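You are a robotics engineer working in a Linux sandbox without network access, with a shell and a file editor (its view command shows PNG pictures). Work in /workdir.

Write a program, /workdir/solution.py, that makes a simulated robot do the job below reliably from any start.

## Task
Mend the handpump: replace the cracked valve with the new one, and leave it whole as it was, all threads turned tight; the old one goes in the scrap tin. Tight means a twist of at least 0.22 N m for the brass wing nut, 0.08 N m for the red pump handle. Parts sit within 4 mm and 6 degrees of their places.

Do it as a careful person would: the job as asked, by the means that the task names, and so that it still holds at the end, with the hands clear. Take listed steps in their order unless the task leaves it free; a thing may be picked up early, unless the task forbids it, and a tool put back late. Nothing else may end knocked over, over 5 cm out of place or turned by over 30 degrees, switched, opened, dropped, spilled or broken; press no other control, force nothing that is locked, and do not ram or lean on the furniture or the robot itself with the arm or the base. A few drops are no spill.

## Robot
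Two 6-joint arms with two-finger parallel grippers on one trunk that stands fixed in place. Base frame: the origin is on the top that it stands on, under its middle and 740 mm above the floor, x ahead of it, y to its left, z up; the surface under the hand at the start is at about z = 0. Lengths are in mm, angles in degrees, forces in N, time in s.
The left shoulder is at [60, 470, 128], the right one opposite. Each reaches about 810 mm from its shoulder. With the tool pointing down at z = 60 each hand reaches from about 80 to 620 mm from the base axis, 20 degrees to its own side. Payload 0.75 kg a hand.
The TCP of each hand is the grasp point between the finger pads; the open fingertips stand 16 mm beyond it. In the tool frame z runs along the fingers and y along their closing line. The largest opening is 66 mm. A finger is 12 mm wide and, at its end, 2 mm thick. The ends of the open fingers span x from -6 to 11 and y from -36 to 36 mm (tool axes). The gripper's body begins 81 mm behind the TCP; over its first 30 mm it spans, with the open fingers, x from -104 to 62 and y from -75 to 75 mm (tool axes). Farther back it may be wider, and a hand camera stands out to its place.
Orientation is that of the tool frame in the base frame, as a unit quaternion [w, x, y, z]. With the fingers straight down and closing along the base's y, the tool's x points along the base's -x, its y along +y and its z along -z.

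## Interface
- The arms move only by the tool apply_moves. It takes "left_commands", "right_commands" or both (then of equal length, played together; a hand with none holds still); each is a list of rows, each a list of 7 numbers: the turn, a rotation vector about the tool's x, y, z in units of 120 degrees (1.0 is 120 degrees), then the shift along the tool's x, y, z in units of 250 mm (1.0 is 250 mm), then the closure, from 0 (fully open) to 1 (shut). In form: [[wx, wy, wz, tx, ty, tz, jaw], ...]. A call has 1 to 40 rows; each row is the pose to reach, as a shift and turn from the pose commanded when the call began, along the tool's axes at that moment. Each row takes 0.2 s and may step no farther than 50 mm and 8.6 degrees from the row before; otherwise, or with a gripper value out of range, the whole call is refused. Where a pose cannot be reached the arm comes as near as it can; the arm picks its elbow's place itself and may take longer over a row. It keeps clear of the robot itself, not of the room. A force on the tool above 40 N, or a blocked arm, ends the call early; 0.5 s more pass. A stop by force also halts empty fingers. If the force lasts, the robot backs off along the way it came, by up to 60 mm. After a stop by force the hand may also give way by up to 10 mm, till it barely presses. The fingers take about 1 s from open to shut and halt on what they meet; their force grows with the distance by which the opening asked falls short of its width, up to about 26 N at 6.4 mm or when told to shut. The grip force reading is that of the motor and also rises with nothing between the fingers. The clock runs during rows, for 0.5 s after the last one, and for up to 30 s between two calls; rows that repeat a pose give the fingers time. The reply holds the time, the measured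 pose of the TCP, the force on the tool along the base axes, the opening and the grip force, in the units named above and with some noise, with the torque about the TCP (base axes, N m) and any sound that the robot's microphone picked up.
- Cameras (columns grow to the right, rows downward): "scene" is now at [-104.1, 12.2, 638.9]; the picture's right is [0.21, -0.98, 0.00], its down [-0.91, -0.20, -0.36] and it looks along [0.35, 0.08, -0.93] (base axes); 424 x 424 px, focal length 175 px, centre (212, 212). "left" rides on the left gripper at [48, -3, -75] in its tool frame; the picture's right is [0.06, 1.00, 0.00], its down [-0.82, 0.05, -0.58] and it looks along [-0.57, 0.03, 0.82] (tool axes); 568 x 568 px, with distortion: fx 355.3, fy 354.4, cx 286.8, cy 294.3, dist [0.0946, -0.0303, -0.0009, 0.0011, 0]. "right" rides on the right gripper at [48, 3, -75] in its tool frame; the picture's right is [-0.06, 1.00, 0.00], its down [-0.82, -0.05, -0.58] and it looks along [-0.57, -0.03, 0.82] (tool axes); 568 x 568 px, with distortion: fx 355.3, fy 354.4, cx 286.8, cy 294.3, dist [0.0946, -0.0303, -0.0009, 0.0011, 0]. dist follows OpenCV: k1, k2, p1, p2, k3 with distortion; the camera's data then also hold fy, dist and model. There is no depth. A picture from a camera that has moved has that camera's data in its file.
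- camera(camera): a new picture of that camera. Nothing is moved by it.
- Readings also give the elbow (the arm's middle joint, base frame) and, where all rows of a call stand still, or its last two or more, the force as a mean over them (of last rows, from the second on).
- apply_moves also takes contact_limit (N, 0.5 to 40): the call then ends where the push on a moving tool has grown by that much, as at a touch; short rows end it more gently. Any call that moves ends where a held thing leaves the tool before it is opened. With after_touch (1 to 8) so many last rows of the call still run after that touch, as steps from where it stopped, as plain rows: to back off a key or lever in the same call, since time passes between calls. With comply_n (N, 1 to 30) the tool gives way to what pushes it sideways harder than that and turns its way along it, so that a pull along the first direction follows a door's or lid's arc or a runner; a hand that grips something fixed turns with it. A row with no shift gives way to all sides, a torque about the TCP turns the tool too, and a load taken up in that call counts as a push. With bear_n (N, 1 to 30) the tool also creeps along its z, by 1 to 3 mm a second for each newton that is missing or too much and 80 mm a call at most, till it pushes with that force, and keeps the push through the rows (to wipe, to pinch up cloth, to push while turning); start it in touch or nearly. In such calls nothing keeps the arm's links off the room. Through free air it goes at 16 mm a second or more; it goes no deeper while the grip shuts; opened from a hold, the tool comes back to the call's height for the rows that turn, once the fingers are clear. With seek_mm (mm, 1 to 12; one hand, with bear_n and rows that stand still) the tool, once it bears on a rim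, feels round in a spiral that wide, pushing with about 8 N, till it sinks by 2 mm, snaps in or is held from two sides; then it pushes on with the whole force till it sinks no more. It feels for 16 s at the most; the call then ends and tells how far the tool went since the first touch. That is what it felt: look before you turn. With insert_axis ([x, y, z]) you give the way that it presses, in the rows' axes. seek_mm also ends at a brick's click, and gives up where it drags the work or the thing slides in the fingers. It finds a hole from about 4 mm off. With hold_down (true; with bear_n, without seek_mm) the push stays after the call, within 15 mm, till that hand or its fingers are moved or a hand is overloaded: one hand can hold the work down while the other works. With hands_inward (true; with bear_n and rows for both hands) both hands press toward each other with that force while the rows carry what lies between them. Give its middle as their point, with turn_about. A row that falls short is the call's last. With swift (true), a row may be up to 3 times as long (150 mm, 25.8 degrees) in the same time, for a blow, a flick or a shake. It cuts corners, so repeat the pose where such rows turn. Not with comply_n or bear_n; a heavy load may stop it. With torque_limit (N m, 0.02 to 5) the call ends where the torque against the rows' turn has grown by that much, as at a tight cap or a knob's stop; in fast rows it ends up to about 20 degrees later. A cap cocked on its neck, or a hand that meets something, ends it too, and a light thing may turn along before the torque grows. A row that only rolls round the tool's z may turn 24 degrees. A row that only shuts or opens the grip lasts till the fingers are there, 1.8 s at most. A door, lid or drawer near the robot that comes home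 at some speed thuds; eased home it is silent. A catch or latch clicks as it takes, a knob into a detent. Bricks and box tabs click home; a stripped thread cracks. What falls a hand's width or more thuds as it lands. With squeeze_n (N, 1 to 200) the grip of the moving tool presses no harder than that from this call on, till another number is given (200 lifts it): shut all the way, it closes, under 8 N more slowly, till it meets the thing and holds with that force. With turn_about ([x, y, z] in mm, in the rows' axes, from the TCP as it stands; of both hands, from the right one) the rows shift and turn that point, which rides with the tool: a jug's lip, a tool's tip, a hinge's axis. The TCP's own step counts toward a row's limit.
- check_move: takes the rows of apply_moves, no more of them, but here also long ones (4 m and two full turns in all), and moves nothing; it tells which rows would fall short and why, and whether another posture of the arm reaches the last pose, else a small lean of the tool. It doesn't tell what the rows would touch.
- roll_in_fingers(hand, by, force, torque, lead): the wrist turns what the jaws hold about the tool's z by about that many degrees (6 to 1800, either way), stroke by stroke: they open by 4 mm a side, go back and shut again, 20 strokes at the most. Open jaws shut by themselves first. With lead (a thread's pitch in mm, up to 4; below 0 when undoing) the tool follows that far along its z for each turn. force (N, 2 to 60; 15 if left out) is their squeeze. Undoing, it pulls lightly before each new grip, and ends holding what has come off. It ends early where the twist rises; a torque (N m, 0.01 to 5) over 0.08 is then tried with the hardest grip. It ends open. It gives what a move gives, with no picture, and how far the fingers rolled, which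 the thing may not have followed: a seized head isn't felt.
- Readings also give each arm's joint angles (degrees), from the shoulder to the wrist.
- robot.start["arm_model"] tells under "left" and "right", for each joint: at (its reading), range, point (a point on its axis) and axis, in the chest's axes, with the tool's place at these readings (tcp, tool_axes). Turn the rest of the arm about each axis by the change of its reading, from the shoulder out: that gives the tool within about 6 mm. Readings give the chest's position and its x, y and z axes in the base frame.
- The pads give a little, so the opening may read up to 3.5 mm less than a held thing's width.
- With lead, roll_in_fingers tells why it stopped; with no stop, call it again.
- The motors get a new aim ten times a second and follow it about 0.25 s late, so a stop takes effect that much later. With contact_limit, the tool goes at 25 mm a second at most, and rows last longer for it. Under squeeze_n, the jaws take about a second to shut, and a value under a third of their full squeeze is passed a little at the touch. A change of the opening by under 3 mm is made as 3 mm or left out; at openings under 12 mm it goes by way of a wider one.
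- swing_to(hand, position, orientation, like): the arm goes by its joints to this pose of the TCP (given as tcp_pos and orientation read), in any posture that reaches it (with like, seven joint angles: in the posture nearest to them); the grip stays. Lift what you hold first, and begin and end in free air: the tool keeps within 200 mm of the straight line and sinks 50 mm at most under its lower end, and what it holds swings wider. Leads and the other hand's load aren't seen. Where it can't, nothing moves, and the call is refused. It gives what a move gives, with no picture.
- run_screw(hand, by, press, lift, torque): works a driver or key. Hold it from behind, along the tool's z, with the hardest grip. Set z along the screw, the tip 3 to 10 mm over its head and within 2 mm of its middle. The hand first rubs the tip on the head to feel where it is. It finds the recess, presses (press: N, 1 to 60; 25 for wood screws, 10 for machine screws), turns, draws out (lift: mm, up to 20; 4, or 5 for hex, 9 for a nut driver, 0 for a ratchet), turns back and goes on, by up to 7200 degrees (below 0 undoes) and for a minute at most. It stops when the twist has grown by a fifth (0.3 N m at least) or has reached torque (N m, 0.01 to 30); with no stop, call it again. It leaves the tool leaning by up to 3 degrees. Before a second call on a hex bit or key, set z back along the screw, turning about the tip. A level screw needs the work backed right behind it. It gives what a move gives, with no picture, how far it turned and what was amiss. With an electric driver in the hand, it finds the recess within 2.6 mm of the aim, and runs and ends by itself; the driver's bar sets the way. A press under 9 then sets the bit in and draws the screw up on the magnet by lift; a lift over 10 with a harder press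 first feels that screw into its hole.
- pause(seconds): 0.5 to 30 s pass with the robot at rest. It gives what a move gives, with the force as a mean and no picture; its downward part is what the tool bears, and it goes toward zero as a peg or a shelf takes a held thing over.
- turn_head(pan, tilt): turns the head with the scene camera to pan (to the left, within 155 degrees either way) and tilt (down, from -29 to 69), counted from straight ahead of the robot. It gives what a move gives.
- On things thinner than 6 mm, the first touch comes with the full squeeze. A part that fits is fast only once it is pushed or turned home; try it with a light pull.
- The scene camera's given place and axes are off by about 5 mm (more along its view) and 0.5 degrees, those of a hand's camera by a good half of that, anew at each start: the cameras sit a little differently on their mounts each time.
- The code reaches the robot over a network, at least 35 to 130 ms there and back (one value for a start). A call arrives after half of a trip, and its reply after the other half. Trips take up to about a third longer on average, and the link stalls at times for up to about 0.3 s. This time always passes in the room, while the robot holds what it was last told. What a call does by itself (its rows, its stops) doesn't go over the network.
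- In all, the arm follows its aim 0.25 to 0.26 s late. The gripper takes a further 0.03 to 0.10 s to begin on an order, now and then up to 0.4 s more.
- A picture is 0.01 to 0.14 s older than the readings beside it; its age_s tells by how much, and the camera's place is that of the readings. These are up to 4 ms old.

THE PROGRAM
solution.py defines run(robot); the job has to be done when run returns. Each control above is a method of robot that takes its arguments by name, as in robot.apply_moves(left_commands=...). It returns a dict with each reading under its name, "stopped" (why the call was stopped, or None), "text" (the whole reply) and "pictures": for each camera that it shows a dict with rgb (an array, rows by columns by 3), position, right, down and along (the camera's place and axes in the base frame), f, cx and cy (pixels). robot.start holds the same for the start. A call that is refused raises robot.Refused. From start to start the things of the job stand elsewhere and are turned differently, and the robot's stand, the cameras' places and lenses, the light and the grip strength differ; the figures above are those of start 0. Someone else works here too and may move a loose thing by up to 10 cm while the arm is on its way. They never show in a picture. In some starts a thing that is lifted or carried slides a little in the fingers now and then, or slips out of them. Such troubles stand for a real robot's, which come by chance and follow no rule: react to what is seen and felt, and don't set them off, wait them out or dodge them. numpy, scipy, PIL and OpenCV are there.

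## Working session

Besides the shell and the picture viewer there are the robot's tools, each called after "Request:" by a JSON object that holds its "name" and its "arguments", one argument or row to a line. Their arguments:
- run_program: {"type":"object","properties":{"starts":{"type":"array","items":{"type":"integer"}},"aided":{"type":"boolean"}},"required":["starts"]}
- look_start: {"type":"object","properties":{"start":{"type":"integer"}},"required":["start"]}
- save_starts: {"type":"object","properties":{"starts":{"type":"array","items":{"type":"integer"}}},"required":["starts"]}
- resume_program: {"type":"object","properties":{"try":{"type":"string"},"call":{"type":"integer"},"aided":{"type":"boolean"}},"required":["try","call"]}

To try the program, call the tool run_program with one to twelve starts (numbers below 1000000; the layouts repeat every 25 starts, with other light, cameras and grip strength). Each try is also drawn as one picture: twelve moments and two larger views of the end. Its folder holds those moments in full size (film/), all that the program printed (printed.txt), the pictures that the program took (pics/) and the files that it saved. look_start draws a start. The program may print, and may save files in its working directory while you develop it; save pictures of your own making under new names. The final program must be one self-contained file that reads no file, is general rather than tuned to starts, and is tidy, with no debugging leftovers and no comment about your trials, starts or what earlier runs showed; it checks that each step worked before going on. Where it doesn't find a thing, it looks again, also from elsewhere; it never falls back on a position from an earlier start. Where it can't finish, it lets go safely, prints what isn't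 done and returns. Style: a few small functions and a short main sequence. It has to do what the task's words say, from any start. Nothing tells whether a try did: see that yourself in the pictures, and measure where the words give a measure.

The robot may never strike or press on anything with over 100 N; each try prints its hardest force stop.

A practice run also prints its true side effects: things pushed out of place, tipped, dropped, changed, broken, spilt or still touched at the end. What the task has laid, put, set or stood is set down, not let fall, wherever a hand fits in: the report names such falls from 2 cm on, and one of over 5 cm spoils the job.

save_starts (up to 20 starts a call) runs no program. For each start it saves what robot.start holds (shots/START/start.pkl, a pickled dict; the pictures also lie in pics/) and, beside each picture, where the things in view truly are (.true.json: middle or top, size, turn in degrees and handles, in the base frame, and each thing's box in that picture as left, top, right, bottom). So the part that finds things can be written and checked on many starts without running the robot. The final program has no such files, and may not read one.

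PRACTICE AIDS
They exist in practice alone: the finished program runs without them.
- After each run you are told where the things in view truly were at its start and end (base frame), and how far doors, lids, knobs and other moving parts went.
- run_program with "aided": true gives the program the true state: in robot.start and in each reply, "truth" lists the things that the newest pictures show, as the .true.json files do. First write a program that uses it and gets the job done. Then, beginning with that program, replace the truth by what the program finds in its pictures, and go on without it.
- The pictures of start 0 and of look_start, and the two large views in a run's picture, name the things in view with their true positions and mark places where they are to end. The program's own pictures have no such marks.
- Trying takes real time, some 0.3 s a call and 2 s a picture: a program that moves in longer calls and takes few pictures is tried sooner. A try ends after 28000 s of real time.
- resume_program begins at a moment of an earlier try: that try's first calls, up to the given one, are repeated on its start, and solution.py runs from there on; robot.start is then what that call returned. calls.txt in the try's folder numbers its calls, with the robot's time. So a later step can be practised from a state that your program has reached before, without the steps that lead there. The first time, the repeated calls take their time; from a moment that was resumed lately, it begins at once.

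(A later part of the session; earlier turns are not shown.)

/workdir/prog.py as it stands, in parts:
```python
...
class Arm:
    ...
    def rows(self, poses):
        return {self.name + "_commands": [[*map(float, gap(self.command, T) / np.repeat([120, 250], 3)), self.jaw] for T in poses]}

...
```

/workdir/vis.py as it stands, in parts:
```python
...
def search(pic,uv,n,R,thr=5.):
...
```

```bash
cd /workdir; cat src/g_handling.py src/h_nuts.py
```

```text
# ---------------------------------------------------------------- taking, carrying and setting down

CORNERS = np.vstack([solid.points for solid in HAND + fingers(66)])
SPOTS = [(-10, 165), (20, 210), (-40, 220), (80, 120), (45, -150), (100, -160), (140, -40), (195, -158), (215, -130), (200, -380), (300, -250), (270, -380)]


def comfort(arm, bench, T, opening, dots):
    """How well the hand can stand at T: with room to the dots and the leaflet, and with its wrist near the robot."""
    corners = apply(T, CORNERS)
    if corners[:, 2].min() < -5 or not arm.reaches(T):
        return -99
    elbow, wrist = apply(inv(arm.origin()), arm.chain(arm.posture(T))[1][[2, 4]])
    links = np.vstack([np.linspace(elbow, wrist, 15), np.linspace(wrist, apply(T, -Z * 90), 5)])
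    room = min(clearance(T, opening, dots), bench.leaflet.distance(corners), bench.leaflet.distance(links) - 30)
    return min(room, 22) - arm.wrist(T)[0] / 100 if room > -8 else -99


def free_places(bench, part):
    """The poses in which a part can rest for a while elsewhere on the bare top, the nearest first."""
    dots, spots = bench.dots(part), sorted((np.linalg.norm(spot - part.pose[:2, 3]), spot) for spot in SPOTS)
    poses = [upright([*spot, 0], a) @ rest for way, spot in spots if way > 15 for a in range(0, 360, 30) for rest in part.rests]
    return [T for T in poses if part.bulk.distance(apply(inv(T), dots)) > 15]


def next_grip(arm, bench, part, holds):
    """The hand and hold to grip a part with. Where arm has no room for one of holds yet, also the places to move it to."""
    dots, grips, goals, places, best = bench.dots(part), [(arm, hold) for hold in holds], [], [], (-90,)

    def suits(hand, hold, T):
        against = hold.mark + 3 * (hand is not arm) + 4 * part.missed.count(hold) * (T is part.pose)
        return comfort(hand, bench, T @ hold.pose, part.opening, dots) - against

    for cost in range(0, 48, 12):
        for score, hand, hold in sorted(((suits(*grip, part.pose) - cost, *grip) for grip in grips), key=lambda g: -g[0])[:12]:
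            if score > best[0] and hand.may_go(part.pose @ hold.pose):
                best = score, hand, hold, goals
        if best[0] > -cost or best[1:] and part.over_seat(part.pose):
            break
        places = places or free_places(bench, part)
        goals = [T for T in places if any(suits(*grip, T) > 5 for grip in grips)]
        grips = [(hand, hold) for hand in bench.arms for hold in part.holds + part.spare if any(suits(hand, hold, T) > 5 for T in goals)]
    if not best[1:]:
        raise Trouble(f"no hand can get at the {part.name}")
    note("take", part.name, best[1].name, best[0], len(best[3]), H(part.pose @ best[2].pose))  # dev
    return best[1:]


def close_on(arm, part, hold, way_in):
    """Go to a hold on a part by this last shift, and grip; tells whether the part is in the fingers."""
    goal = part.pose @ hold.pose
    arm.move(shift(goal, -way_in))
    arm.settle(shift(goal, -way_in), 2)
    arm.move(goal, mm=10)
    arm.settle(goal, 1.8, 3)
    before = gap(goal, arm.here())  # dev
    width = arm.grip(0)
    note("grip", part.name, hold.width, before, S(arm), tru(part.name, part.pose[:3, 3]))  # dev
    if abs(width - hold.width) < hold.play:
        arm.load, arm.held, arm.narrowest = part, inv(arm.here()) @ part.pose, width - hold.play * 1.7
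        arm.held[1, 3] = inv(hold.pose)[1, 3]
    else:
        arm.grip(part.opening)
    return arm.load is part


def let_go(arm):
    part, arm.load = arm.load, None
    part.pose = levelled(arm.here() @ arm.held)
    arm.grip(part.opening)


def pick_up(arm, bench, part, hold):
    """Go over a part and grip it if it is still there; if not, find it. Tells whether the hand holds it."""
    expected = part.pose
    make_way(arm, bench)
    arm.rise()
    arm.grip(part.opening)
    part.missed.append(hold)
    arm.travel(shift(expected @ hold.pose, Z * 30))
    if not see(arm, part):
        find(arm, bench, part)
    elif np.linalg.norm(gap(expected, part.pose)) < 15 and close_on(arm, part, hold, -Z * 15):
        part.missed.clear()
    return arm.load is part


def take(arm, bench, part, holds=None):
    """Grip a part by one of its holds. If need be, first stand it up or move it to where that can be done."""
    for _ in range(12):
        if arm.load is part:
            return
        hand, hold, goals = next_grip(arm, bench, part, holds or part.holds)
        if pick_up(hand, bench, part, hold) and goals:
            put(hand, bench, goals)
            rest(hand)
    raise Trouble(f"the {part.name} could not be gripped")


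def bring(arm, T):
    """Carry the held part to pose T, with its foot above the studs on the way."""
    goal = T @ inv(arm.held)
    arm.travel(goal, max(HIGH, STUD_TOP + 22 + goal[2, 3] - T[2, 3]))
    arm.settle(goal, 2)


def lower(arm, height):
    """Go straight down till the held part is at this height or stands on something; gives the part's pose."""
    start = arm.here()
    way = (start @ arm.held)[2, 3] - height
    for down in np.arange(2, way + 12, 2):
        arm.move(shift(start, -Z * down))
        sunk = start[2, 3] - arm.here()[2, 3]
        note("  down", down, gap(start, arm.here()) @ carry(pose(start[:3, :3])).T, arm.get("force"))  # dev
        if sunk > way or down > sunk + 12 or arm.get("force")[2] > 5:
            break
    arm.move(shift(arm.here(), -Z))
    return arm.here() @ arm.held


def facing(arm, spots, sides):
    """The poses of the held part, upright at these spots, at which the wrist leans toward these sides."""
    x, y, _ = -inv(arm.held)[:3, 2]
    return [upright([*spot, 0][:3], side - np.degrees(np.arctan2(y, x))) for spot in spots for side in sides]


def best_place(arm, bench, places):
    """Of these poses for the held part, the first that leaves ample room, or else the one that leaves most."""
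    part, dots = arm.load, bench.dots(arm.load)

    def score(T):
        room = comfort(arm, bench, T @ inv(arm.held), part.opening, dots), part.bulk.distance(apply(inv(T), dots))
        return min(*room, 12) - tilt(T) / 5

    for T in sorted(places, key=score, reverse=True)[:12]:
        if score(T) > -90 and arm.may_go(T @ inv(arm.held)):
            note("place", part.name, score(T), P(T), H(T @ inv(arm.held)))  # dev
            return T
    raise Trouble(f"there is no place for the {part.name}")


def set_down(arm, bench, place):
    """Set the held part down at a place just under it, and see where it stands."""
    part = arm.load
    arm.move(shift(place, Z * 8) @ inv(arm.held), mm=8)
    lower(arm, place[2, 3] - 2)
    let_go(arm)
    part.pose[2, 3] = place[2, 3]
    arm.move(shift(arm.here(), Z * 30), mm=10)
    if not see(arm, part):
        find(arm, bench, part)


def put(arm, bench, places):
    place = best_place(arm, bench, places)
    bring(arm, shift(place, Z * 20))
    set_down(arm, bench, place)


def put_aside(arm, bench, part, spots, sides):
    take(arm, bench, part)
    put(arm, bench, facing(arm, spots, sides))


def line_up(arm, goal, eye):
    """Hold the held part at goal, as the camera of the arm eye sees it among the pump parts around its seat."""
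    part = arm.load
    for _ in range(4):
        picture, hand = eye.picture(), [arm.hand()]
        eye.learn(picture, part.around, hand + [(arm.here() @ arm.held, part.shape)])
        T = locate(picture, part, arm.here() @ arm.held, (4, 4, 8, 2, 2, 3), hand)
        if T is None:
            raise Trouble(f"the {part.name} cannot be seen in the hand")
        arm.held = inv(arm.here()) @ T
        note("  line_up", gap(goal, T))  # dev
        if np.abs(gap(goal, T) / [1, 1, 1, .6, .6, 1.5]).max() < 1:
            return
        arm.move(goal @ inv(arm.held), mm=5, deg=3)
        arm.settle(goal @ inv(arm.held), .6, 8)
    if np.abs(gap(goal, arm.here() @ arm.held)).max() > 3:
        raise Trouble(f"the {part.name} does not line up")


def insert(arm, seat, mouth, eye):
    """Lower the held part into its seat, whose mouth is at this height; where it catches, try a little beside."""
    part = arm.load
    for aside in ((0, 0), (0, 0), (0, 0), (0, -1), (0, 1), (1, 0), (-1, 0), (0, 0)):
        line_up(arm, shift(seat, [*aside, mouth + 3 - seat[2, 3]]), eye)
        above, reached = arm.here(), lower(arm, seat[2, 3] + .5)
        reached[2, 3] = max(reached[2, 3], seat[2, 3])
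        seen = locate(eye.picture(), part, reached, (2, 2, 3, 2, 2, 2), [arm.hand()])
        note("insert", part.name, aside, P(reached), tru(part.name, reached[:3, 3]))  # dev
        if seen is not None and part.in_seat(seen):
            return
        arm.move(shift(above, Z * 5), mm=5)
    raise Trouble(f"the {part.name} does not go into its seat")


def leave_seated(arm, eye):
    """Let go of the part just fitted, and see that it stays in its seat."""
    part = arm.load
    let_go(arm)
    if not (see(eye, part, [arm.hand()]) and part.in_seat(part.pose)):
        raise Trouble(f"the {part.name} is not in its seat")


# ---------------------------------------------------------------- the wing nuts

SIDES = {"left": (2, 95), "right": (-80, 8)}  # between which each hand can turn the nut on its side
TIGHT = .39, .34  # N m as read at these two sides, where the wrist's own friction adds about .1 and .05
NEAR = 2.5  # a nut seen with a smaller gap under it may bear on the plate
UP, DOWN = 1, -1


def back(T, by):
    return T @ pose(p=-Z * by)


def before(T):
    """Drawn back from a hold on a nut so far that open fingers pass over its wings."""
    return shift(back(T, 10), Z * 10)


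def see_nut(arm, nut):
    """Measure a nut on its stud and the gap between it and the plate; tells whether it is there."""
    picture, stud = arm.picture(), nut.seat[:2, 3]
    T = locate(picture, nut, upright([*stud, nut.pose[2, 3]], yaw(nut.pose)), (.5, .5, 15, 1, 1, 3))
    if T is None or np.linalg.norm(T[:2, 3] - stud) > 5:
        return False
    plate = picture.fit(PLATE_SEAT, PLATE, (1, 1, 1, 2, 2, 1), [(T, NUT), (HOME, BASE), (PISTON_SEAT, PISTON[1:2])])[0]
    nut.pose, nut.gap = upright([*stud, T[2, 3]], yaw(T)), (inv(plate) @ T)[2, 3] - 12
    note("gap", nut.gap)  # dev
    return True


def on_stud(arm, bench, nut):
    """Go and see whether a nut that should be on its stud is there; if not, find it."""
    if not nut.over_seat(nut.pose):
        return False
    make_way(arm, bench)
    arm.rise()
    arm.grip(nut.opening)
    arm.travel(back(tool(nut.seat[:3, 3] + Z * 25, np.mean(SIDES[arm.name]), 48), 42))
    if see_nut(arm, nut):
        return True
    find(arm, bench, nut)
    if nut.over_seat(nut.pose):
        raise Trouble(f"the {nut.name} cannot be made out on its stud")
    return False


def best_side(arm, nut, way):
    """The side from which a nut can be turned farthest. Fingers on the wing tips bite better early than late."""
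    first, early = SIDES[arm.name][way == DOWN], 6 * (way == DOWN)
    tips = nut_hold(first - yaw(nut.pose)).width > 30
    late, beyond = 6 if tips else 12, 4 * (tips and way == DOWN and nut.gap < NEAR)
    return first + way * max((way * (yaw(nut.pose) - first) + late) % 90 - late - early, -beyond)


def face_nut(arm, nut, way):
    """Bring the open hand before a nut, ready to turn it this way; gives the side."""
    for again in range(5):
        side = np.clip(best_side(arm, nut, way), *SIDES[arm.name])
        arm.move(arm.here() if again else before(arm.here()), before(nut.pose @ nut_hold(side - yaw(nut.pose)).pose), deg=8)
        if see_nut(arm, nut) and abs(best_side(arm, nut, way) - side) < 8:
            return best_side(arm, nut, way)
    raise Trouble(f"the {nut.name} is not to be seen on its stud")


def grip_nut(arm, nut, hold):
    return close_on(arm, nut, hold, 10 * (nut.pose @ hold.pose)[:3, 2])


def angle_to(side, T):
    """The turn after which the wrist of a tool at T leans toward this side."""
    return wrap(side + 180 - yaw(T))


def turn_nut(arm, side, step, press=0, **options):
    """Turn the gripped nut along its thread till the wrist leans toward this side."""
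    start, stud = arm.here(), arm.load.seat[:3, 3]
    angle = angle_to(side, start)
    angles = np.linspace(0, angle, int(abs(angle) / step) + 2)[1:]
    return arm.follow([shift(turn(start, a, stud), Z * (PITCH * a / 360 - press)) for a in angles], **options)


def comes_off(arm):
    """Pull lightly on the gripped part."""
    start = arm.here()
    for up in (8, 16):
        arm.move(shift(start, Z * up), mm=4)
        note("pull", up, arm.here()[2, 3] - start[2, 3], S(arm), tru("nut", start[:3, 3]))  # dev
        if arm.here()[2, 3] - start[2, 3] < (up - 5) / 2:
            arm.move(shift(start, -Z), mm=4)
            return False
    return True


def stroke_up(arm, nut, side):
    """Grip a nut from this side and turn it up; tells whether it came off and stays in the hand."""
    if grip_nut(arm, nut, nut_hold(side - yaw(nut.pose))):
        with suppress(Slipped):
            turn_nut(arm, SIDES[arm.name][1], 8)
            if nut.pose[2, 3] > STUD_TOP - 4 and comes_off(arm):
                return True
        note("turned", S(arm))  # dev
        let_go(arm)
    return False


def unscrew(arm, nut):
    """Undo a nut; the hand ends holding it, clear of the handle."""
    for _ in range(60):
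        if stroke_up(arm, nut, face_nut(arm, nut, UP)):
            return arm.move(back(turn(arm.here(), -45, nut.seat[:3, 3]), 20), mm=8)
    raise Trouble(f"the {nut.name} does not come off")


def start_nut(arm, bench, nut):
    """Set a nut on its stud and turn it till the thread holds it."""
    first, last = SIDES[arm.name]
    take(arm, bench, nut)
    goal = shift(facing(arm, [nut.seat[:2, 3]], [last - 4])[0], Z * (STUD_TOP + 3))
    bring(arm, shift(turn(goal, -45, goal[:3, 3]), Z * 10 + 15 * heading(np.mean(SIDES[arm.name]))))
    arm.move(shift(goal, Z * 5) @ inv(arm.held), mm=8)
    for _ in range(5):
        line_up(arm, goal, arm)
        stands = lower(arm, STUD_TOP - 5)
        note("on stud", P(stands), tru("nut", stands[:3, 3]))  # dev
        if stands[2, 3] < STUD_TOP - 1:
            turn_nut(arm, first, 4, press=4)
            if not comes_off(arm):
                return let_go(arm)
        arm.move(shift(arm.here(), Z * 5), shift(goal, Z * 5) @ inv(arm.held), mm=8)
    raise Trouble(f"the {nut.name} does not take the thread")


def twist_down(arm, side):
    """Turn the gripped nut down to this side, near the plate in steps; gives the share of a tight twist that it bore."""
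    nut, twists, angle, share = arm.load, [.2], 0, 0
    with suppress(Slipped):
        if nut.gap < NEAR or turn_nut(arm, side, 8, torque_limit=.15):
            start = arm.here()
            while share < 1 and angle > angle_to(side, start) - 2:
                angle = max(angle - (1.5 if max(twists[-3:]) > .19 else 6), angle_to(side, start) - 2)
                arm.follow([turn(start, angle, nut.seat[:3, 3])])
                twists.append(arm.get("torque")[2])
                note("  tighten", angle, yaw(arm.here()) - yaw(start), S(arm), tru("nut", start[:3, 3]))  # dev
                share = max(share, np.mean(twists[-2:]) / np.interp(angle - angle_to(0, start), SIDES[arm.name], TIGHT))
            arm.move(arm.here())
    return share


def stroke_down(arm, nut, side):
    """Grip a nut from this side and turn it down; gives the share of a tight twist that it bore.

    A hub that resists slips till the wings meet the fingers, and so stays short of where the wing tips can be gripped.
    For that last bit the left hand has room to turn on farther, and the right one to grip the wings themselves."""
    last = end = SIDES[arm.name][0]
    hold = nut_hold(side - yaw(nut.pose))
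    if side - last < 45 and hold.width < 30 and nut.gap < NEAR:
        hold, end = (hold, last - 20) if arm.name == "left" else (wing_hold(side - yaw(nut.pose)), last - 5)
    if not grip_nut(arm, nut, hold):
        return 0
    share = twist_down(arm, end)
    note("turned", share, S(arm))  # dev
    if angle_to(last, arm.here()) > 10:  # here open fingers would meet the handle
        arm.grip(24)
        arm.move(turn(arm.here(), angle_to(last, arm.here()), nut.seat[:3, 3]))
    let_go(arm)
    return share


def draw_back(arm, nut):
    arm.move(before(arm.here()), back(tool(nut.pose[:3, 3] + Z * 22, np.mean(SIDES[arm.name]), 48), 22))


def screw_down(arm, nut, gap):
    """Turn a nut till it is tight or only this gap is left; gives the strokes taken, or 0 if the fingers keep slipping."""
    hard = 0
    for strokes in range(1, 60):
        side = face_nut(arm, nut, DOWN)
        share = 1 if nut.gap < gap else stroke_down(arm, nut, side)
        hard += share > .65
        if hard > 6 or share >= 1 and nut.gap < NEAR:
            draw_back(arm, nut)
            return strokes * (share >= 1 and nut.gap < NEAR)
    raise Trouble(f"the {nut.name} does not go down")
```

```bash
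cd /workdir; cat src/i_job.py src/z_dev.py; cat x5.py; cat build.py
```

```text
# ---------------------------------------------------------------- the job

# Where things are put aside, and the sides that the wrist may lean toward there.
NUT_PLACES = {"left": ([(x, y) for y in (135, 165, 200, 240) for x in (0, -30, 35, -65, -100)], range(0, 101, 20)),
              "right": ([(300, -250), (320, -150), (330, -470)], (-90, -70))}
PISTON_PLACES = [(270, -380), (330, -320)], (-65,)
BARREL_PLACES = [(45, -150), (60, -170), (100, -160)], (20, 10, 0, 40)
BETWEEN_HANDS = [(195, -158), (215, -130)], (145, 135)


def remove_nut(arm, bench):
    nut = bench.nuts[arm.name]
    if on_stud(arm, bench, nut):
        unscrew(arm, nut)
    put_aside(arm, bench, nut, *NUT_PLACES[arm.name])


def scrap(arm, bench):
    """Set the cracked valve down in the tin."""
    valve, tin = bench.old, bench.tin
    for _ in range(5):
        if not arm.load and np.all(np.abs((inv(tin.pose) @ valve.pose)[:3, 3]) < [35, 35, 25]):
            return
        take(arm, bench, valve, knob_holds(42))
        expected = tin.pose[:3, 3]
        place = best_place(arm, bench, facing(arm, [(*expected[:2], 4)], range(-90, 41, 10)))
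        bring(arm, shift(place, Z * 70))
        if not see(arm, tin, [(arm.here() @ arm.held, VALVE)]):
            find(arm, bench, tin)
        elif np.linalg.norm(tin.pose[:3, 3] - expected) < 15:
            set_down(arm, bench, place)
    raise Trouble("the cracked valve does not get into the tin")


def fit_valve(arm, bench):
    take(arm, bench, bench.new)
    seat = facing(arm, [VALVE_SEAT[:3, 3]], [0])[0]
    bring(arm, shift(seat, Z * 25))
    insert(arm, seat, COLLAR_TOP, arm)
    leave_seated(arm, arm)


def fit_barrel(arm, bench, eye):
    take(arm, bench, bench.barrel)
    bring(arm, shift(BARREL_SEAT, Z * 20))
    eye.travel(eye.view(Z * 45, -60, 25, 230))
    insert(arm, BARREL_SEAT, COLLAR_TOP, eye)
    leave_seated(arm, eye)


def fit_piston(arm, bench, eye):
    """Lower the piston into the barrel. The plate rides on its head till it lies on the barrel, over the studs."""
    take(arm, bench, bench.piston)
    hover = facing(arm, [Z * (STUD_TOP + 12)], [-65])[0]
    bring(arm, hover)
    eye.travel(eye.view(Z * 165, 70, 15, 250))
    piston, held = arm.load, arm.held
    arm.load, arm.held = bench.plate, held @ upright(Z * HEAD, -yaw(hover))
    try:
        insert(arm, PLATE_SEAT, STUD_TOP + 3, eye)
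    finally:
        arm.load, arm.held = piston, held
    lower(arm, PISTON_SEAT[2, 3])
    leave_seated(arm, eye)


def square_handle(arm, bench):
    """The handle swivels freely: fingers that shut on it turn it back over the studs."""
    piston, hold = bench.piston, handle_hold(90)
    arm.rise()
    arm.grip(piston.opening)
    for _ in range(4):
        arm.travel(shift(PISTON_SEAT @ hold.pose, Z * 30))
        if see(arm, piston) and abs(wrap(yaw(piston.pose), 180)) < 2.5:
            return
        piston.pose = PISTON_SEAT
        if close_on(arm, piston, hold, -Z * 15):
            let_go(arm)
    raise Trouble("the handle does not stay straight")


def remove_piston(arm, bench, other):
    if bench.piston.over_seat(bench.piston.pose):
        make_way(other, bench)
        square_handle(other, bench)
    put_aside(arm, bench, bench.piston, *PISTON_PLACES)


def fit_nut(arm, bench, gap=-np.inf):
    """Screw a nut on till it is tight or only this gap is left: one that is tightened alone tips the plate."""
    nut = bench.nuts[arm.name]
    if not on_stud(arm, bench, nut):
        start_nut(arm, bench, nut)
    return screw_down(arm, nut, gap)


def ease_nut(arm, bench):
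    nut = bench.nuts[arm.name]
    if on_stud(arm, bench, nut):
        for _ in range(2):
            stroke_up(arm, nut, face_nut(arm, nut, UP))
        draw_back(arm, nut)


def tighten(arm, bench, other):
    """Tighten the nuts in turn till one is found tight already. Where the fingers keep slipping, ease the other nut."""
    other_tight = False
    for _ in range(12):
        strokes = fit_nut(arm, bench)
        note("STEP", arm.name, "strokes", strokes)  # dev
        if strokes == 1 and other_tight:
            return
        other_tight = strokes > 0
        if other_tight:
            arm, other = other, arm
        else:
            ease_nut(other, bench)
    raise Trouble("the wing nuts do not come tight")


def plan(left, right, bench):
    """The steps of the job: what each is called, its function, its arm and the function's other arguments."""
    return [("take off the left wing nut", remove_nut, left),
            ("take off the right wing nut", remove_nut, right),
            ("lift out the piston and the plate", remove_piston, right, left),
            ("lift off the barrel", put_aside, left, bench.barrel, *BARREL_PLACES),
            ("take out the cracked valve", put_aside, left, bench.old, *BETWEEN_HANDS),
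            ("put the cracked valve in the tin", scrap, right),
            ("fit the new valve", fit_valve, left),
            ("fit the barrel", fit_barrel, left, right),
            ("fit the piston and the plate", fit_piston, right, left),
            ("turn the handle clear of the studs", square_handle, left),
            ("screw on the left wing nut", fit_nut, left, .75),
            ("screw on the right wing nut and tighten both", tighten, right, left),
            ("leave the handle as it was", square_handle, left)]


def empty_hands(bench):
    """After a trouble: find what has slipped, leave what is fast, and set down what is loose."""
    for arm in bench.arms:
        part = arm.load
        if part:
            make_way(arm, bench)
            if arm.has_lost():
                let_go(arm)
                find(arm, bench, part)
            elif comes_off(arm):
                put(arm, bench, free_places(bench, part))
            else:
                let_go(arm)


def persist(bench, step, arm, *arguments):
    """Do a step; after a trouble, take it up again from how things stand."""
    for tries_left in range(5, -1, -1):
        try:
            empty_hands(bench)
            make_way(arm, bench)
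            return step(arm, bench, *arguments)
        except Trouble as trouble:
            note("TROUBLE", trouble, S(arm))  # dev
            if not tries_left:
                raise


def run(robot):
    arms, bench, to_do = (Arm(robot, "left"), Arm(robot, "right")), None, [("mend the pump",)]
    try:
        bench = survey(*arms)
        to_do = plan(*arms, bench)
        while to_do:
            checkpoint(str(13 - len(to_do)), *arms, bench)  # dev
            persist(bench, *to_do[0][1:])
            to_do.pop(0)
    except (Trouble, robot.Refused) as trouble:
        print(f"Stopped: {trouble}. Not done: {', '.join(step[0] for step in to_do)}.")
        note("GAVE UP", traceback.format_exc())  # dev
        with suppress(Trouble, robot.Refused):
            bench and empty_hands(bench)
    for arm in sorted(arms, key=lambda arm: -arm.here()[2, 3]):
        with suppress(Trouble, robot.Refused):
            rest(arm)
# ---------------------------------------------------------------- dev harness
import pickle,time,traceback
np.set_printoptions(precision=2,suppress=True,linewidth=200)
LOG=[None];NOW={'t':0,'n':0,'truth':[],'pic':0}
def note(*a):
    if LOG[0] is None: LOG[0]=open('log.txt','w')
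    print('%6.1f c%d'%(NOW['t'],NOW['n']),*[('%.2f'%x if isinstance(x,float) else x) for x in a],file=LOG[0],flush=True)
def tru(name,near=None):
    name=name.split()[-1];c=[t for t in NOW['truth'] if name in t['name']]
    if not c: return None
    pos=lambda t:np.array(t.get('centre') or t['top'])-[130,80,0]
    t=min(c,key=lambda t:np.linalg.norm(pos(t)[:2]-np.array(near)[:2])) if near is not None else c[0]
    return 'TRUE[%s %s yaw %s tilt %s z %s]'%(name,pos(t).astype(int).tolist(),t.get('yaw'),t.get('tilt'),t.get('foot_top_z'))
def P(T): return '(%s yaw %.1f tilt %.1f)'%(T[:3,3].round(1),yaw(T),tilt(T))
def H(T):
    z=-T[:3,2];return 'p%s side %.0f lean %.0f'%(T[:3,3].round(1),np.degrees(np.arctan2(z[1],z[0])),np.degrees(np.arccos(z[2])))
def S(A):
    T=A.here();z=-T[:3,2]
    return 'p%s side %.0f lean %.0f F%s M%s w%s/%s'%(T[:3,3].round(1),np.degrees(np.arctan2(z[1],z[0])),np.degrees(np.arccos(z[2])),A.get('force'),A.get('torque'),A.get('grip_width'),A.get('gripper_force'))
class Proxy:
    def __init__(s,robot): s.r=robot;s.start=robot.start;s.Refused=robot.Refused
    def __getattr__(s,name):
        def call(**k):
            r=getattr(s.r,name)(**k);NOW['n']+=1;NOW['t']=r.get('t',NOW['t']);NOW['truth']=r.get('truth') or NOW['truth']
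            for key in r:
                if 'sound' in key or 'heard' in key: note('SOUND',key,r[key])
            if NOW['t']>3400: raise TimeoutError('dev time cap')
            if name=='camera': NOW['data']=r['pictures'][k['camera']]
            return r
        return call
_picture=Arm.picture
def picture(s):
    p=_picture(s);NOW['pic']+=1
    d=dict(data=NOW['data'],place=p.place,tool=s.here(),width=s.get('grip_width'),gains=s.gains,truth=NOW['truth'],q=s.joints(),name=s.name)
    pickle.dump(d,open('p%03d.pkl'%NOW['pic'],'wb'));note('PIC',NOW['pic'],s.name);return p
Arm.picture=picture
_follow=Arm.follow;PATHS=[]
def follow(s,path,*a,**k):
    r=_follow(s,path,*a,**k);PATHS.append((s.name,NOW['n'],s.get('grip_width'),np.array(path),s.here(),s.joints(),s.get('force'),s.solve(s.command,s.joints()),s.way.copy(),s.weight(s.joints()),r));return r
Arm.follow=follow
def _module():
    import sys,types
    if __name__!='prog':
        m=types.ModuleType('prog');m.__dict__.update(globals());sys.modules['prog']=m
        for c in(Arm,Part,Bench,Solid,Picture,Hold): c.__module__='prog'
Arm.__getstate__=lambda a:{k:v for k,v in a.__dict__.items() if k!='robot'}
def checkpoint(tag,*state):
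    note('CHECKPOINT',tag);_module()
    try: pickle.dump(PATHS,open("paths.pk","wb"));pickle.dump(state,open('ck_%s.pk'%tag,'wb'))
    except Exception: note(traceback.format_exc())
def restore(robot,run,start,tag):
    _module();out=pickle.load(open('/workdir/runs/%03d_start%d/ck_%s.pk'%(run,start,tag),'rb'))
    left,right,old=out;bench=old
    for a in(left,right): a.robot=robot
    Arm.reply=robot.start if robot else pickle.load(open('/workdir/shots/0/start.pkl','rb'))
    return left,right,bench
_run=run
def run(robot):
    t0=time.time()
    try: _run(Proxy(robot))
    except Exception: note(traceback.format_exc());print(traceback.format_exc().strip().split('\n')[-1][:150])
    pickle.dump(PATHS,open('paths.pk','wb'));note('END real',time.time()-t0);print('t',NOW['t'])
import os
START=int(os.getcwd().split('start')[1].split('_')[0]) if 'start' in os.getcwd() else 0
import sys,glob
final='final' in sys.argv
files=sorted(glob.glob('/workdir/src/[a-y]_*.py'))
text=''.join(open(f).read() for f in files)
if final: text='\n'.join(l for l in text.split('\n') if not l.endswith('# dev')).rstrip()+'\n'
else:
    for x in sys.argv[1:]: text+='\n'+open('/workdir/'+x).read()
    text+='\n'+open('/workdir/src/z_dev.py').read()
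open('/workdir/solution.py','w').write(text)
if not final: open('/workdir/prog.py','w').write(text)
compile(text,'solution.py','exec');print(len(text.split('\n')),'lines')
```

```bash
cd /workdir; ls runs | tail -30 | tr '\n' ' '; echo; cat st.py; ls runs/033_start31 | grep -v '^p[0-9]' | tr '\n' ' '; python3 st.py 33 32 10 12 | cut -c1-170 | tail -42
```

```text
031_start13 031_start17 031_start2 031_start21 031_start23 031_start3 031_start4 031_start5 031_start9 032_start0 032_start13 032_start17 032_start23 032_start3 032_start4 032_start5 033_start31 033_start32 033_start33 033_start36 033_start37 033_start39 033_start40 033_start41 033_start43 033_start44 033_start45 033_start47 034_start31 034_start40 
# strokes digest: st.py run start from_ck to_ck
import sys,re
r,s=int(sys.argv[1]),sys.argv[2];on=False;line='';gapv=None;see=None;T=''
num=r'(-?[\d.]+)'
def ty(l):
    m=re.search(r'yaw (\S+) tilt (\S+) z \[(\S+),',l.split('TRUE')[-1]);return '%s/%s%s'%(m[1][:-2],m[3][:-2],'t'+m[2] if m[2]!='0' else '') if m else ''
def mz(l): return re.search(r'M\[.*, (\S+)\] w',l)[1]
out=[]
for l in open('runs/%03d_start%s/log.txt'%(r,s)):
    if 'CHECKPOINT' in l:
        c=l.split()[-1]
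        if c==sys.argv[3]: on=True
        if c==sys.argv[4]: break
    if not on: continue
    t=l.split()[0] if l.strip() else ''
    if ' gap ' in l: gapv=float(l.split()[-1])
    elif ' see ' in l and 'nut' in l: see=re.search(r'yaw (\S+)',l)[1]
    elif ' grip ' in l and 'nut' in l: out.append('%s %s gap%.1f seen%.0f T%s side%s w%s '%(t.split('.')[0],l.split()[3][0],gapv or 0,float(see),ty(l),re.search(r'side (\S+)',l)[1],re.search(r' w([\d.]+)/',l)[1]))
    elif 'STOP' in l and out: out[-1]+='STOP(%s s%s M%s T%s) '%('tq' if 'torque' in l or 'twist' in l else l.split('STOP')[1][18:40],re.search(r'side (\S+)',l)[1],mz(l),ty(l))
    elif '  tighten' in l: out[-1]+='%.0f:%.0f,'%(100*float(mz(l)),float(ty(l).split('/')[0])) if 'D' in sys.argv else '%.0f,'%(100*float(mz(l)))
    elif ' turned ' in l: out[-1]+=' ->%s s%s M%s w%s'%(l.split()[3][:4],re.search(r'side (\S+)',l)[1],mz(l),re.search(r' w([\d.]+)/',l)[1])
    elif re.search('STEP|TROUBLE|CHECKP|GAVE|on stud',l): out.append(re.sub(r' +',' ',l.strip())[:90])
a=[int(x) for x in sys.argv[5:] if x!='D']
print('\n'.join(x[:230] for x in (out[a[0]:a[1] if a[1:] else None] if a else out)))
calls.txt ck_0.pk ck_1.pk ck_10.pk ck_11.pk ck_12.pk ck_2.pk ck_3.pk ck_4.pk ck_5.pk ck_6.pk ck_7.pk ck_8.pk ck_9.pk film film.png log.txt paths.pk pics printed.txt solution.py 1573 l gap1.6 seen83 T-97/148 side89 w16.8 6,7,8,5,5,6,9,11,10,11,12,10,12,9,6,8,11,1, ->0.38 s-0 M0.08 w16.8
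1596 l gap1.3 seen-5 T174/148 side91 w38.6 3,7,2,13,11,6,9,11,8,11,10,14,8,9,9,7,10,11, ->0.34 s0 M0.05 w38.6
1619 l gap0.9 seen-97 T83/148 side89 w16.8 7,6,4,2,3,6,12,12,15,11,10,12,13,9,8,9,10,7, ->0.39 s-0 M0.12 w16.8
1640.7 c1319 CHECKPOINT 11
1655 r gap0.7 seen-0 T180/0 side-90 w38.8 
1692.1 c1364 on stud ([ 0.6 -60.8 155.4] yaw 93.8 tilt 0.3) TRUE[nut [0, -60, 166] yaw -82
1706 r gap7.1 seen8 T-171/154 side7 w16.8  ->0 s-81 M0.04 w15.8
1723 r gap6.8 seen-60 T121/153 side-53 w16.8  ->0 s-80 M0.04 w16.8
1732 r gap6.7 seen-86 T94/153 side7 w38.8  ->0 s-82 M0.03 w38.9
1746 r gap6.5 seen-172 T9/153 side8 w16.8  ->0 s-81 M0.04 w15.8
1762 r gap6.1 seen123 T-58/153 side-51 w16.7  ->0 s-80 M0.02 w16.7
1772 r gap6.3 seen93 T-88/153 side7 w38.6  ->0 s-81 M0.0 w38.8
1783 r gap6.0 seen5 T-175/153 side8 w16.8  ->0 s-81 M0.06 w16.8
1793 r gap5.7 seen-84 T97/152 side8 w38.8  ->0 s-82 M0.04 w38.9
1806 r gap5.2 seen-170 T11/152 side8 w16.8  ->0 s-81 M0.02 w15.8
1822 r gap5.0 seen120 T-58/152 side-54 w16.8  ->0 s-81 M0.03 w16.8
1833 r gap5.3 seen96 T-85/152 side8 w38.8  ->0 s-81 M-0.01 w38.9
1843 r gap4.9 seen8 T-172/151 side8 w16.8  ->0 s-82 M0.07 w15.8
1859 r gap4.4 seen-60 T122/151 side-53 w16.8  ->0 s-80 M0.07 w16.8
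1870 r gap4.7 seen-85 T95/151 side8 w38.8  ->0 s-81 M0.05 w38.9
1881 r gap4.1 seen-171 T10/151 side8 w16.8  ->0 s-81 M0.05 w15.8
1896 r gap3.8 seen124 T-59/151 side-50 w16.7  ->0 s-80 M0.04 w16.7
1906 r gap4.0 seen92 T-89/150 side7 w38.6  ->0 s-82 M0.04 w38.9
1918 r gap3.6 seen7 T-172/150 side8 w16.8  ->0 s-81 M-0.02 w16.0
1936 r gap3.3 seen-61 T119/150 side-55 w16.8  ->0 s-80 M0.06 w16.8
1946 r gap3.3 seen-86 T94/150 side8 w38.8  ->0 s-81 M-0.01 w38.9
1958 r gap3.0 seen-174 T8/150 side8 w16.8  ->0 s-81 M0.01 w16.8
1970 r gap2.7 seen99 T-80/149 side7 w38.8  ->0 s-81 M0.03 w38.8
1981 r gap2.2 seen11 T-168/149 side8 w16.8 9,7,6,6,6,6,9,7,7,6,-1,3,5,6,5,8,1,8, ->0.43 s-85 M0.02 w16.0
2009 r gap1.6 seen-61 T118/149 side-61 w2.9 5,4,6,6,4,3,3, ->0.33 s-87 M0.04 w2.7
2025 r gap2.3 seen-86 T94/149 side9 w38.6 9,11,1,3,4,5,5,6,8,7,7,5,5,4,7,8,4,7, ->0.43 s-84 M0.03 w38.9
2048 r gap1.9 seen-177 T4/148 side7 w16.8 4,8,7,6,4,1,3,5,6,6,5,1,4,0,1,5,2,-8, ->0.35 s-85 M0.05 w15.8
2073 r gap2.6 seen78 T-109/148 side-6 w37.4  ->0 s-81 M0.12 w28.1
2088 r gap0.9 seen-56 T125/148 side-56 w2.9 6,8,11,9,5,6,6,4, ->0.34 s-87 M0.06 w2.9
2104 r gap0.9 seen-85 T94/148 side11 w38.6 3,4,11,2,5,7,5,9,7,3,8,7,8,1,0,7,2,4, ->0.34 s-84 M-0.03 w38.9
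2127 r gap0.5 seen-174 T6/147 side8 w16.8 5,4,6,3,4,4,5,10,7,2,4,5,6,4,-6,3,3,6, ->0.37 s-84 M0.04 w15.8
2155 r gap0.5 seen119 T-59/147 side-61 w2.9 6,5,7,5,5,5,7, ->0.34 s-87 M0.09 w2.9
2169 r gap0.4 seen95 T-86/147 side10 w38.6 11,9,9,4,7,11,11,9,18,18,23,19,24,26,26,20,26,17,21,32,33,38,26,28,32,35,28,31,18,21,18,1,11, ->0.94 s-82 M-0.13 w26.2
2208 r gap-0.3 seen39 T-141/147 side-45 w38.6 20,26,28,28,24,31,31,34,29,40,40, ->1.05 s-62 M0.22 w38.8
2219.9 c1822 STEP right strokes 33
2236 l gap0.3 seen175 T-6/147 side92 w38.6 16,14,15,16,19,23,20,14,21,16,25,21,24,23,25,24,23,28,23,21,30,18,25,28,31,32,23,28,27,32,32,27,31,27,33,34,36,34,32,36,37,42, 
2272.4 c1879 STEP left strokes 1
```

```bash
cd /workdir; for s in 31 32 33 36 39 40 41 43 44; do echo "== $s"; python3 st.py 33 $s 10 12 D | grep -E 'on stud' | cut -c1-120;  python3 st.py 33 $s 11 12 D | tail -7 | cut -c1-230; done | cut -c1-200 | head -120
```

```text
== 31
1285.8 c1012 on stud ([ 0. 58.9 153.6] yaw 90.3 tilt 0.8) TRUE[nut [0, 60, 166] yaw -86.0 
1685.2 c1354 on stud ([ -0.3 -59.7 154.4] yaw 3.1 tilt 0.2) TRUE[nut [0, -60, 166] yaw -17STOP( reach, approached as  s-
2136 r gap0.3 seen-58 T121/147 side-59 w2.8 7:121,19:121,12:120,17:115,37:111,27:110,33:108,42:107,45:105, ->1.12 s-81 M0.26 w3.1
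2148.4 c1737 STEP right strokes 31
2164 l gap0.4 seen169 T-11/147 side85 w38.8 29:-12,19:-13,20:-13,21:-14,24:-15,19:-16,20:-16,14:-17,24:-19,26:-20,25:-21,33:-23,33:-24,20:-25,22:-26,28:-28,28:-29,18:-30,28:-31,22:-32,28:-34,30:-35,18
2215 l gap0.3 seen154 T-23/147 side70 w38.8 25:-24,25:-25,16:-26,15:-27,21:-28,12:-29,25:-30,20:-31,10:-33,13:-33,31:-35,25:-36,27:-38,19:-39,18:-40,17:-42,31:-47,38:-49,26:-51,17:-52,26:-53,25:-54,33
2254.2 c1853 STEP left strokes 2
2270 r gap-0.7 seen-74 T105/147 side-74 w2.8 12:105,15:105,27:105,28:105,41:105,47:103, ->1.13 s-83 M0.3 w3.1
2279.9 c1874 STEP right strokes 1
== 32
1284.7 c1020 on stud ([ -0.3 59.3 154.3] yaw 91.5 tilt 0.3) TRUE[nut [0, 60, 166] yaw -90.STOP( (left hand): the held s9
1692.1 c1364 on stud ([ 0.6 -60.8 155.4] yaw 93.8 tilt 0.3) TRUE[nut [0, -60, 166] yaw -82
2127 r gap0.5 seen-174 T6/147 side8 w16.8 5:5,4:3,6:2,3:-4,4:-10,4:-16,5:-22,10:-28,7:-34,2:-41,4:-46,5:-53,6:-58,4:-63,-6:-63,3:-53,3:-59,6:-60, ->0.37 s-84 M0.04 w15.8
2155 r gap0.5 seen119 T-59/147 side-61 w2.9 6:-62,5:-63,7:-65,5:-70,5:-76,5:-82,7:-86, ->0.34 s-87 M0.09 w2.9
2169 r gap0.4 seen95 T-86/147 side10 w38.6 11:-88,9:-89,9:-91,4:-97,7:-103,11:-109,11:-115,9:-121,18:-127,18:-133,23:-135,19:-136,24:-137,26:-138,26:-139,20:-139,26:-141,17:-141,21:-143,32:-144,33:-14
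2208 r gap-0.3 seen39 T-141/147 side-45 w38.6 20:-142,26:-142,28:-143,28:-143,24:-143,31:-145,31:-146,34:-147,29:-147,40:-148,40:-149, ->1.05 s-62 M0.22 w38.8
2219.9 c1822 STEP right strokes 33
2236 l gap0.3 seen175 T-6/147 side92 w38.6 16:-7,14:-9,15:-10,16:-15,19:-21,23:-27,20:-29,14:-30,21:-31,16:-33,25:-34,21:-35,24:-37,23:-38,25:-40,24:-41,23:-43,28:-44,23:-46,21:-47,30:-48,18:-50,25:-5
2272.4 c1879 STEP left strokes 1
== 33
1310.2 c1012 on stud ([ 0.7 59.7 153.9] yaw 91.6 tilt 0.4) TRUE[nut [0, 60, 166] yaw -90.0
1727.5 c1370 on stud ([ 1.4 -60.1 156.5] yaw 93.7 tilt 1.3) TRUE[nut [2, -60, 168] yaw -87
1733.9 c1379 on stud ([ -0.4 -60.8 154.7] yaw 93.8 tilt 0.1) TRUE[nut [0, -60, 166] yaw -8
2038 r gap2.3 seen6 T-174/148 side8 w16.8 9:-175,11:-177,14:-179,8:176,8:170,9:164,7:157,10:151,6:145,10:140,11:133,8:127,7:121,8:116,9:109,5:104,7:98,8:96, ->0.43 s-82 M0.08 w16.8
2064 r gap1.5 seen-82 T96/148 side13 w38.6 10:95,12:94,8:92,7:87,8:81,7:74,13:69,12:63,9:57,13:50,11:44,8:38,11:32,12:26,14:21,11:15,11:9,14:3, ->0.44 s-82 M0.04 w38.8
2087 r gap1.6 seen-177 T3/147 side8 w16.7 7:1,7:0,9:-2,6:-8,8:-14,7:-20,7:-26,9:-33,10:-39,12:-45,7:-51,12:-57,9:-63,12:-69,8:-75,10:-81,13:-87,13:-89, ->0.40 s-83 M0.09 w16.7
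2114 r gap0.9 seen91 T-89/147 side7 w38.6 15:-90,15:-91,18:-93,17:-98,25:-104,26:-105,23:-107,23:-108,21:-110,28:-111,29:-112,31:-113,29:-114,36:-115,33:-116,38:-117,35:-118, ->1.01 s-27 M0.0 w38.8
2130.9 c1710 STEP right strokes 27
2147 l gap0.4 seen87 T-95/147 side93 w16.7 15:-95,18:-95,16:-95,8:-95,3:-95,3:-95,11:-95,27:-98,24:-99,28:-100,30:-101,29:-103,30:-104,27:-105,31:-106,34:-108,36:-109,31:-110,39:-111,43:-113, ->1.11 s
2166.9 c1746 STEP left strokes 1
== 36
1301.9 c1009 on stud ([ 0. 59.8 154.1] yaw 90.5 tilt 0.5) TRUE[nut [0, 60, 165] yaw -93.0 
1728.2 c1357 on stud ([ -0.5 -59.3 156.9] yaw 93.2 tilt 1.2) TRUE[nut [0, -59, 168] yaw -8
1758.1 c1395 on stud ([ 0.2 -60.7 154.8] yaw 94.0 tilt 0.7) TRUE[nut [0, -60, 166] yaw -88
2083 r gap1.0 seen-60 T119/148 side-60 w2.8 5:119,5:117,7:116,4:110,5:105,8:98,6:94, ->0.33 s-87 M-0.01 w2.8
2099 r gap1.8 seen-86 T94/148 side11 w38.6 7:92,8:90,7:89,10:83,8:77,5:71,8:65,7:59,10:53,7:47,5:41,5:35,-1:29,6:23,6:17,5:11,3:6,5:1, ->0.40 s-84 M0.03 w38.6
2123 r gap1.6 seen-178 T1/147 side8 w16.7 6:0,6:-2,4:-3,9:-10,7:-16,6:-22,6:-28,4:-34,3:-40,3:-46,6:-53,7:-59,4:-65,7:-71,7:-77,6:-83,11:-89,13:-90, ->0.38 s-84 M0.09 w16.7
2147 r gap1.4 seen91 T-91/147 side6 w38.6 12:-92,18:-94,17:-95,16:-101,19:-107,23:-113,23:-114,25:-115,27:-116,25:-117,30:-118,25:-118,33:-119,31:-120,35:-121,36:-122,29:-123,35:-124,37:-125,40:-126, 
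2166.9 c1703 STEP right strokes 28
2182 l gap0.5 seen87 T-95/147 side93 w16.7 17:-95,9:-95,16:-95,10:-95,10:-96,0:-96,9:-96,28:-97,29:-98,29:-100,31:-100,33:-102,31:-103,33:-105,37:-106,29:-107,33:-108,35:-110,39:-111, ->1.00 s42 M0.09
2202.6 c1736 STEP left strokes 1
== 39
1341.4 c1045 on stud ([ 0.3 58.8 154.1] yaw 91.3 tilt 0.6) TRUE[nut [0, 60, 166] yaw -93.0
1732.7 c1363 on stud ([ -0.1 -58.4 156.5] yaw 94.3 tilt 1.2) TRUE[nut [0, -59, 168] yaw -8
1744.6 c1378 on stud ([ 0.2 -60.5 154.4] yaw 94.2 tilt 0.3) TRUE[nut [0, -60, 165] yaw -84
2073 r gap1.7 seen-78 T103/148 side12 w38.7 11:101,7:100,9:99,5:93,8:87,11:81,5:74,7:68,4:62,5:56,6:50,7:44,10:38,3:32,5:26,6:20,5:14,5:9, ->0.46 s-84 M0.05 w38.7
2097 r gap1.7 seen-173 T8/147 side8 w16.6 9:6,4:5,5:3,1:-3,2:-9,2:-15,7:-21,4:-27,3:-33,5:-39,5:-45,4:-51,3:-56,0:-62,-2:-65,0:-54,3:-59,8:-60, ->0.43 s-84 M0.07 w15.7
2126 r gap0.5 seen120 T-61/147 side-60 w2.9 7:-61,7:-62,3:-64,4:-69,7:-75,5:-81,2:-86, ->0.36 s-87 M0.02 w2.9
2148 r gap1.5 seen96 T-86/147 side12 w38.7 8:-87,12:-88,10:-90,9:-96,13:-102,12:-108,7:-114,14:-120,14:-126,13:-132,27:-137,25:-138,22:-138,20:-139,25:-140,25:-141,28:-142,29:-143,26:-144,30:-145,30:-
2177.1 c1721 STEP right strokes 28
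2193 l gap0.2 seen173 T-7/147 side89 w38.7 19:-8,10:-9,15:-10,16:-16,19:-21,25:-26,25:-28,20:-29,17:-30,23:-32,23:-33,21:-33,17:-34,25:-36,28:-38,25:-39,18:-40,20:-42,28:-43,24:-44,32:-46,27:-47,29:-4
2229.3 c1774 STEP left strokes 1
== 40
1215.8 c924 on stud ([ -0.6 59.8 154.1] yaw 91.2 tilt 0.4) TRUE[nut [0, 60, 166] yaw -90.0
1590.2 c1226 on stud ([ -1. -60.1 154.5] yaw 93.5 tilt 0.7) TRUE[nut [0, -60, 166] yaw -86
1913 r gap2.2 seen6 T-174/148 side8 w16.8 6:-175,9:-176,6:-178,8:176,5:170,9:164,6:158,4:152,7:146,11:140,10:134,5:128,3:122,4:116,2:110,9:105,3:99,7:97, ->0.38 s-83 M0.01 w16.8
1937 r gap1.8 seen-83 T97/148 side12 w38.9 1:96,7:95,9:93,3:87,7:81,4:75,5:69,7:63,7:57,7:51,8:45,5:39,6:33,8:27,4:21,3:15,1:10,3:4, ->0.31 s-83 M0.02 w38.9
1960 r gap1.7 seen-176 T4/147 side8 w16.8 10:3,4:1,8:0,2:-6,6:-13,4:-18,3:-24,5:-31,6:-36,1:-42,9:-48,7:-55,5:-61,4:-67,5:-73,8:-79,1:-85,5:-86, ->0.44 s-84 M0.06 w16.8
1983 r gap0.3 seen94 T-87/147 side10 w38.6 7:-88,9:-90,8:-91,6:-97,10:-103,8:-109,9:-115,10:-121,11:-127,17:-133,20:-139,20:-140,23:-142,22:-142,26:-144,26:-144,23:-146,24:-146,24:-147,30:-148,29:-148
2013.8 c1578 STEP right strokes 28
2030 l gap0.3 seen173 T-7/147 side89 w38.6 12:-8,18:-10,9:-11,16:-16,21:-22,22:-24,23:-25,22:-26,25:-27,21:-29,22:-30,20:-32,25:-33,24:-35,27:-36,26:-38,25:-39,28:-40,28:-42,25:-43,27:-45,32:-46,25:-4
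2069.7 c1638 STEP left strokes 1
== 41
1304.5 c1003 on stud ([ 0.2 59.7 153.5] yaw 91.9 tilt 0.1) TRUE[nut [0, 60, 166] yaw -88.0
1710.0 c1340 on stud ([ -0.9 -59.6 153.9] yaw 94.4 tilt 1.3) TRUE[nut [0, -60, 165] yaw -8
2033 r gap2.6 seen6 T-174/148 side8 w16.8  ->0 s-81 M0.09 w16.8
2044 r gap2.3 seen-81 T98/148 side12 w38.9 4:96,2:94,6:93,3:86,3:81,5:75,3:69,3:63,5:57,2:51,8:44,3:39,4:33,2:27,2:22,4:16,7:11,2:6, ->0.35 s-85 M0.03 w38.9
2068 r gap2.0 seen-169 T12/147 side8 w16.8 8:10,7:9,7:8,4:2,1:-4,6:-10,9:-16,6:-22,9:-28,1:-34,10:-40,2:-45,6:-51,4:-57,8:-63,6:-69,6:-74,4:-76, ->0.41 s-83 M0.0 w16.6
2101 r gap1.7 seen104 T-76/147 side12 w38.9 6:-78,3:-79,6:-81,5:-87,6:-93,8:-99,10:-105,7:-111,8:-117,8:-123,13:-129,15:-135,24:-141,27:-142,23:-143,32:-145,22:-146,31:-147,31:-148,34:-149,37:-150,35:
2123.8 c1659 STEP right strokes 29
2141 l gap0.1 seen173 T-7/147 side89 w38.5 12:-8,12:-10,8:-11,14:-17,18:-23,19:-29,26:-34,17:-36,27:-38,23:-39,26:-40,26:-42,24:-43,23:-45,30:-46,24:-47,28:-49,24:-50,21:-52,31:-53,33:-53,27:-55,28:-5
2172.4 c1708 STEP left strokes 1
== 43
1249.6 c932 on stud ([ 0.7 60.5 154.7] yaw 91.6 tilt 0.2) TRUE[nut [0, 60, 166] yaw -87.0 
1690.7 c1301 on stud ([ 0.2 -59.4 154.9] yaw 92.8 tilt 0.9) TRUE[nut [0, -60, 165] yaw -85
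2024 r gap2.2 seen2 T-177/148 side8 w16.7 7:-179,7:180,3:178,4:172,9:166,6:160,7:154,6:148,3:142,6:136,3:130,4:123,6:117,5:112,9:106,4:99,7:92,6:90, ->0.40 s-84 M0.05 w16.7
2050 r gap1.6 seen-90 T90/148 side5 w38.8 7:88,8:87,9:86,11:80,12:74,7:68,5:62,9:55,7:49,7:43,9:37,8:31,5:26,6:19,3:14,8:8,11:3, ->0.39 s-83 M0.07 w38.8
2074 r gap1.6 seen-178 T2/147 side7 w16.8 4:0,5:-1,9:-3,6:-9,4:-15,4:-21,8:-27,4:-33,8:-39,5:-45,8:-51,6:-57,6:-63,5:-69,7:-75,12:-80,12:-85,11:-85, ->0.35 s-83 M0.11 w16.8
2100 r gap1.5 seen94 T-85/147 side10 w38.8 11:-86,12:-88,16:-90,17:-95,13:-102,25:-108,25:-109,26:-109,28:-111,29:-112,28:-113,29:-114,29:-114,31:-115,18:-117,34:-117,33:-118,36:-119,38:-119, ->1.02 s
2119.5 c1644 STEP right strokes 27
2139 l gap0.4 seen86 T-95/147 side93 w16.8 15:-95,19:-95,19:-95,17:-96,9:-96,6:-96,17:-96,30:-98,33:-99,32:-100,37:-101,33:-103,33:-104,38:-106,39:-107, ->1.05 s47 M0.12 w16.0
2155.5 c1677 STEP left strokes 1
== 44
1278.7 c986 on stud ([ -0.3 59.5 154.3] yaw 90.7 tilt 0.9) TRUE[nut [0, 60, 166] yaw -89.0
1670.1 c1308 on stud ([ -0.5 -59.7 154.5] yaw 93.2 tilt 0.7) TRUE[nut [0, -60, 166] yaw -8
2041 r gap0.9 seen-86 T96/148 side10 w38.9 5:94,8:93,8:92,5:86,9:80,6:73,8:68,7:62,6:56,8:50,8:44,11:38,8:32,5:26,7:20,11:14,6:8,9:5, ->0.37 s-83 M0.09 w38.9
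2067 r gap1.5 seen-177 T4/147 side8 w16.8 3:2,3:1,6:0,8:-6,3:-12,8:-18,4:-24,10:-30,5:-36,7:-42,2:-48,8:-54,9:-60,7:-66,7:-72,7:-78,2:-84,6:-86, ->0.34 s-83 M0.08 w16.8
2091 r gap0.2 seen95 T-86/147 side11 w38.6 6:-88,7:-90,7:-91,7:-97,3:-103,8:-109,5:-115,7:-121,13:-127,17:-133,20:-138,17:-139,23:-141,19:-142,26:-142,19:-143,20:-143,22:-145,25:-145,19:-147,32:-147,2
2137 r gap0.6 seen24 T-156/147 side-60 w38.6 29:-156,29:-157,35:-157,34:-157,33:-157,37:-158,39:-158,44:-158, ->1.08 s-73 M0.27 w38.9
2148.4 c1699 STEP right strokes 29
2166 l gap0.3 seen173 T-7/147 side89 w38.6 18:-8,12:-10,8:-11,13:-16,20:-22,13:-23,20:-24,21:-26,23:-27,26:-28,22:-30,19:-31,25:-32,25:-34,28:-35,15:-37,26:-38,25:-40,26:-41,26:-42,25:-44,28:-45,29:-4
2196.3 c1748 STEP left strokes 1
```

```bash
cd /workdir; cat > t_phase.py <<'E'
# z(yaw) of nuts from the rounded truth in the logs: bounds on the yaw at which the foot stands at 147.0
import sys,re,numpy as np
r=int(sys.argv[1])
for s in sys.argv[2:]:
    ck=-1;rows={}
    for l in open('runs/%03d_start%s/log.txt'%(r,s)):
        if 'CHECKPOINT' in l: ck=int(l.split()[-1])
        m=re.search(r'TRUE\[nut \[(\S+), (\S+), (\S+)\] yaw (\S+) tilt (\S+) z \[(\S+), (\S+)\]',l)
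        if not m: continue
        x,y,c,yw,t,f,top=map(float,m.groups())
        if abs(x)>2 or abs(abs(y)-60)>2 or t>1 or not 145<f<152: continue
        rows.setdefault(('L' if y>0 else 'R','off' if ck<5 else 'on'),[]).append((yw,f,c,top))
    for k,v in rows.items():
        v=np.array(v);u=np.degrees(np.unwrap(np.radians(v[:,0])))
        ref=u[0] if k[1]=='off' else u[-1]
        u=u-ref+ (v[0,0] if k[1]=='off' else v[-1,0])
        z=u*1.25/360
        out=[]
        for col in (1,2,3):
            lo,hi=(v[:,col]-.5-z).max(),(v[:,col]+.5-z).min()
            zz=(v[0,0] if k[1]=='off' else v[-1,0])*1.25/360
            out.append('%.2f..%.2f'%(lo+zz,hi+zz))
        print(s,k,len(v),'yaw',v[0,0] if k[1]=='off' else v[-1,0],'foot/centre/top there',out)
E
python3 t_phase.py 33 31 32 33 36 39 40 41 43 44
```

```text
Traceback (most recent call last):
  File "/workdir/t_phase.py", line 10, in <module>
    x,y,c,yw,t,f,top=map(float,m.groups())
    ^^^^^^^^^^^^^^^^
ValueError: could not convert string to float: '170.0]'
```

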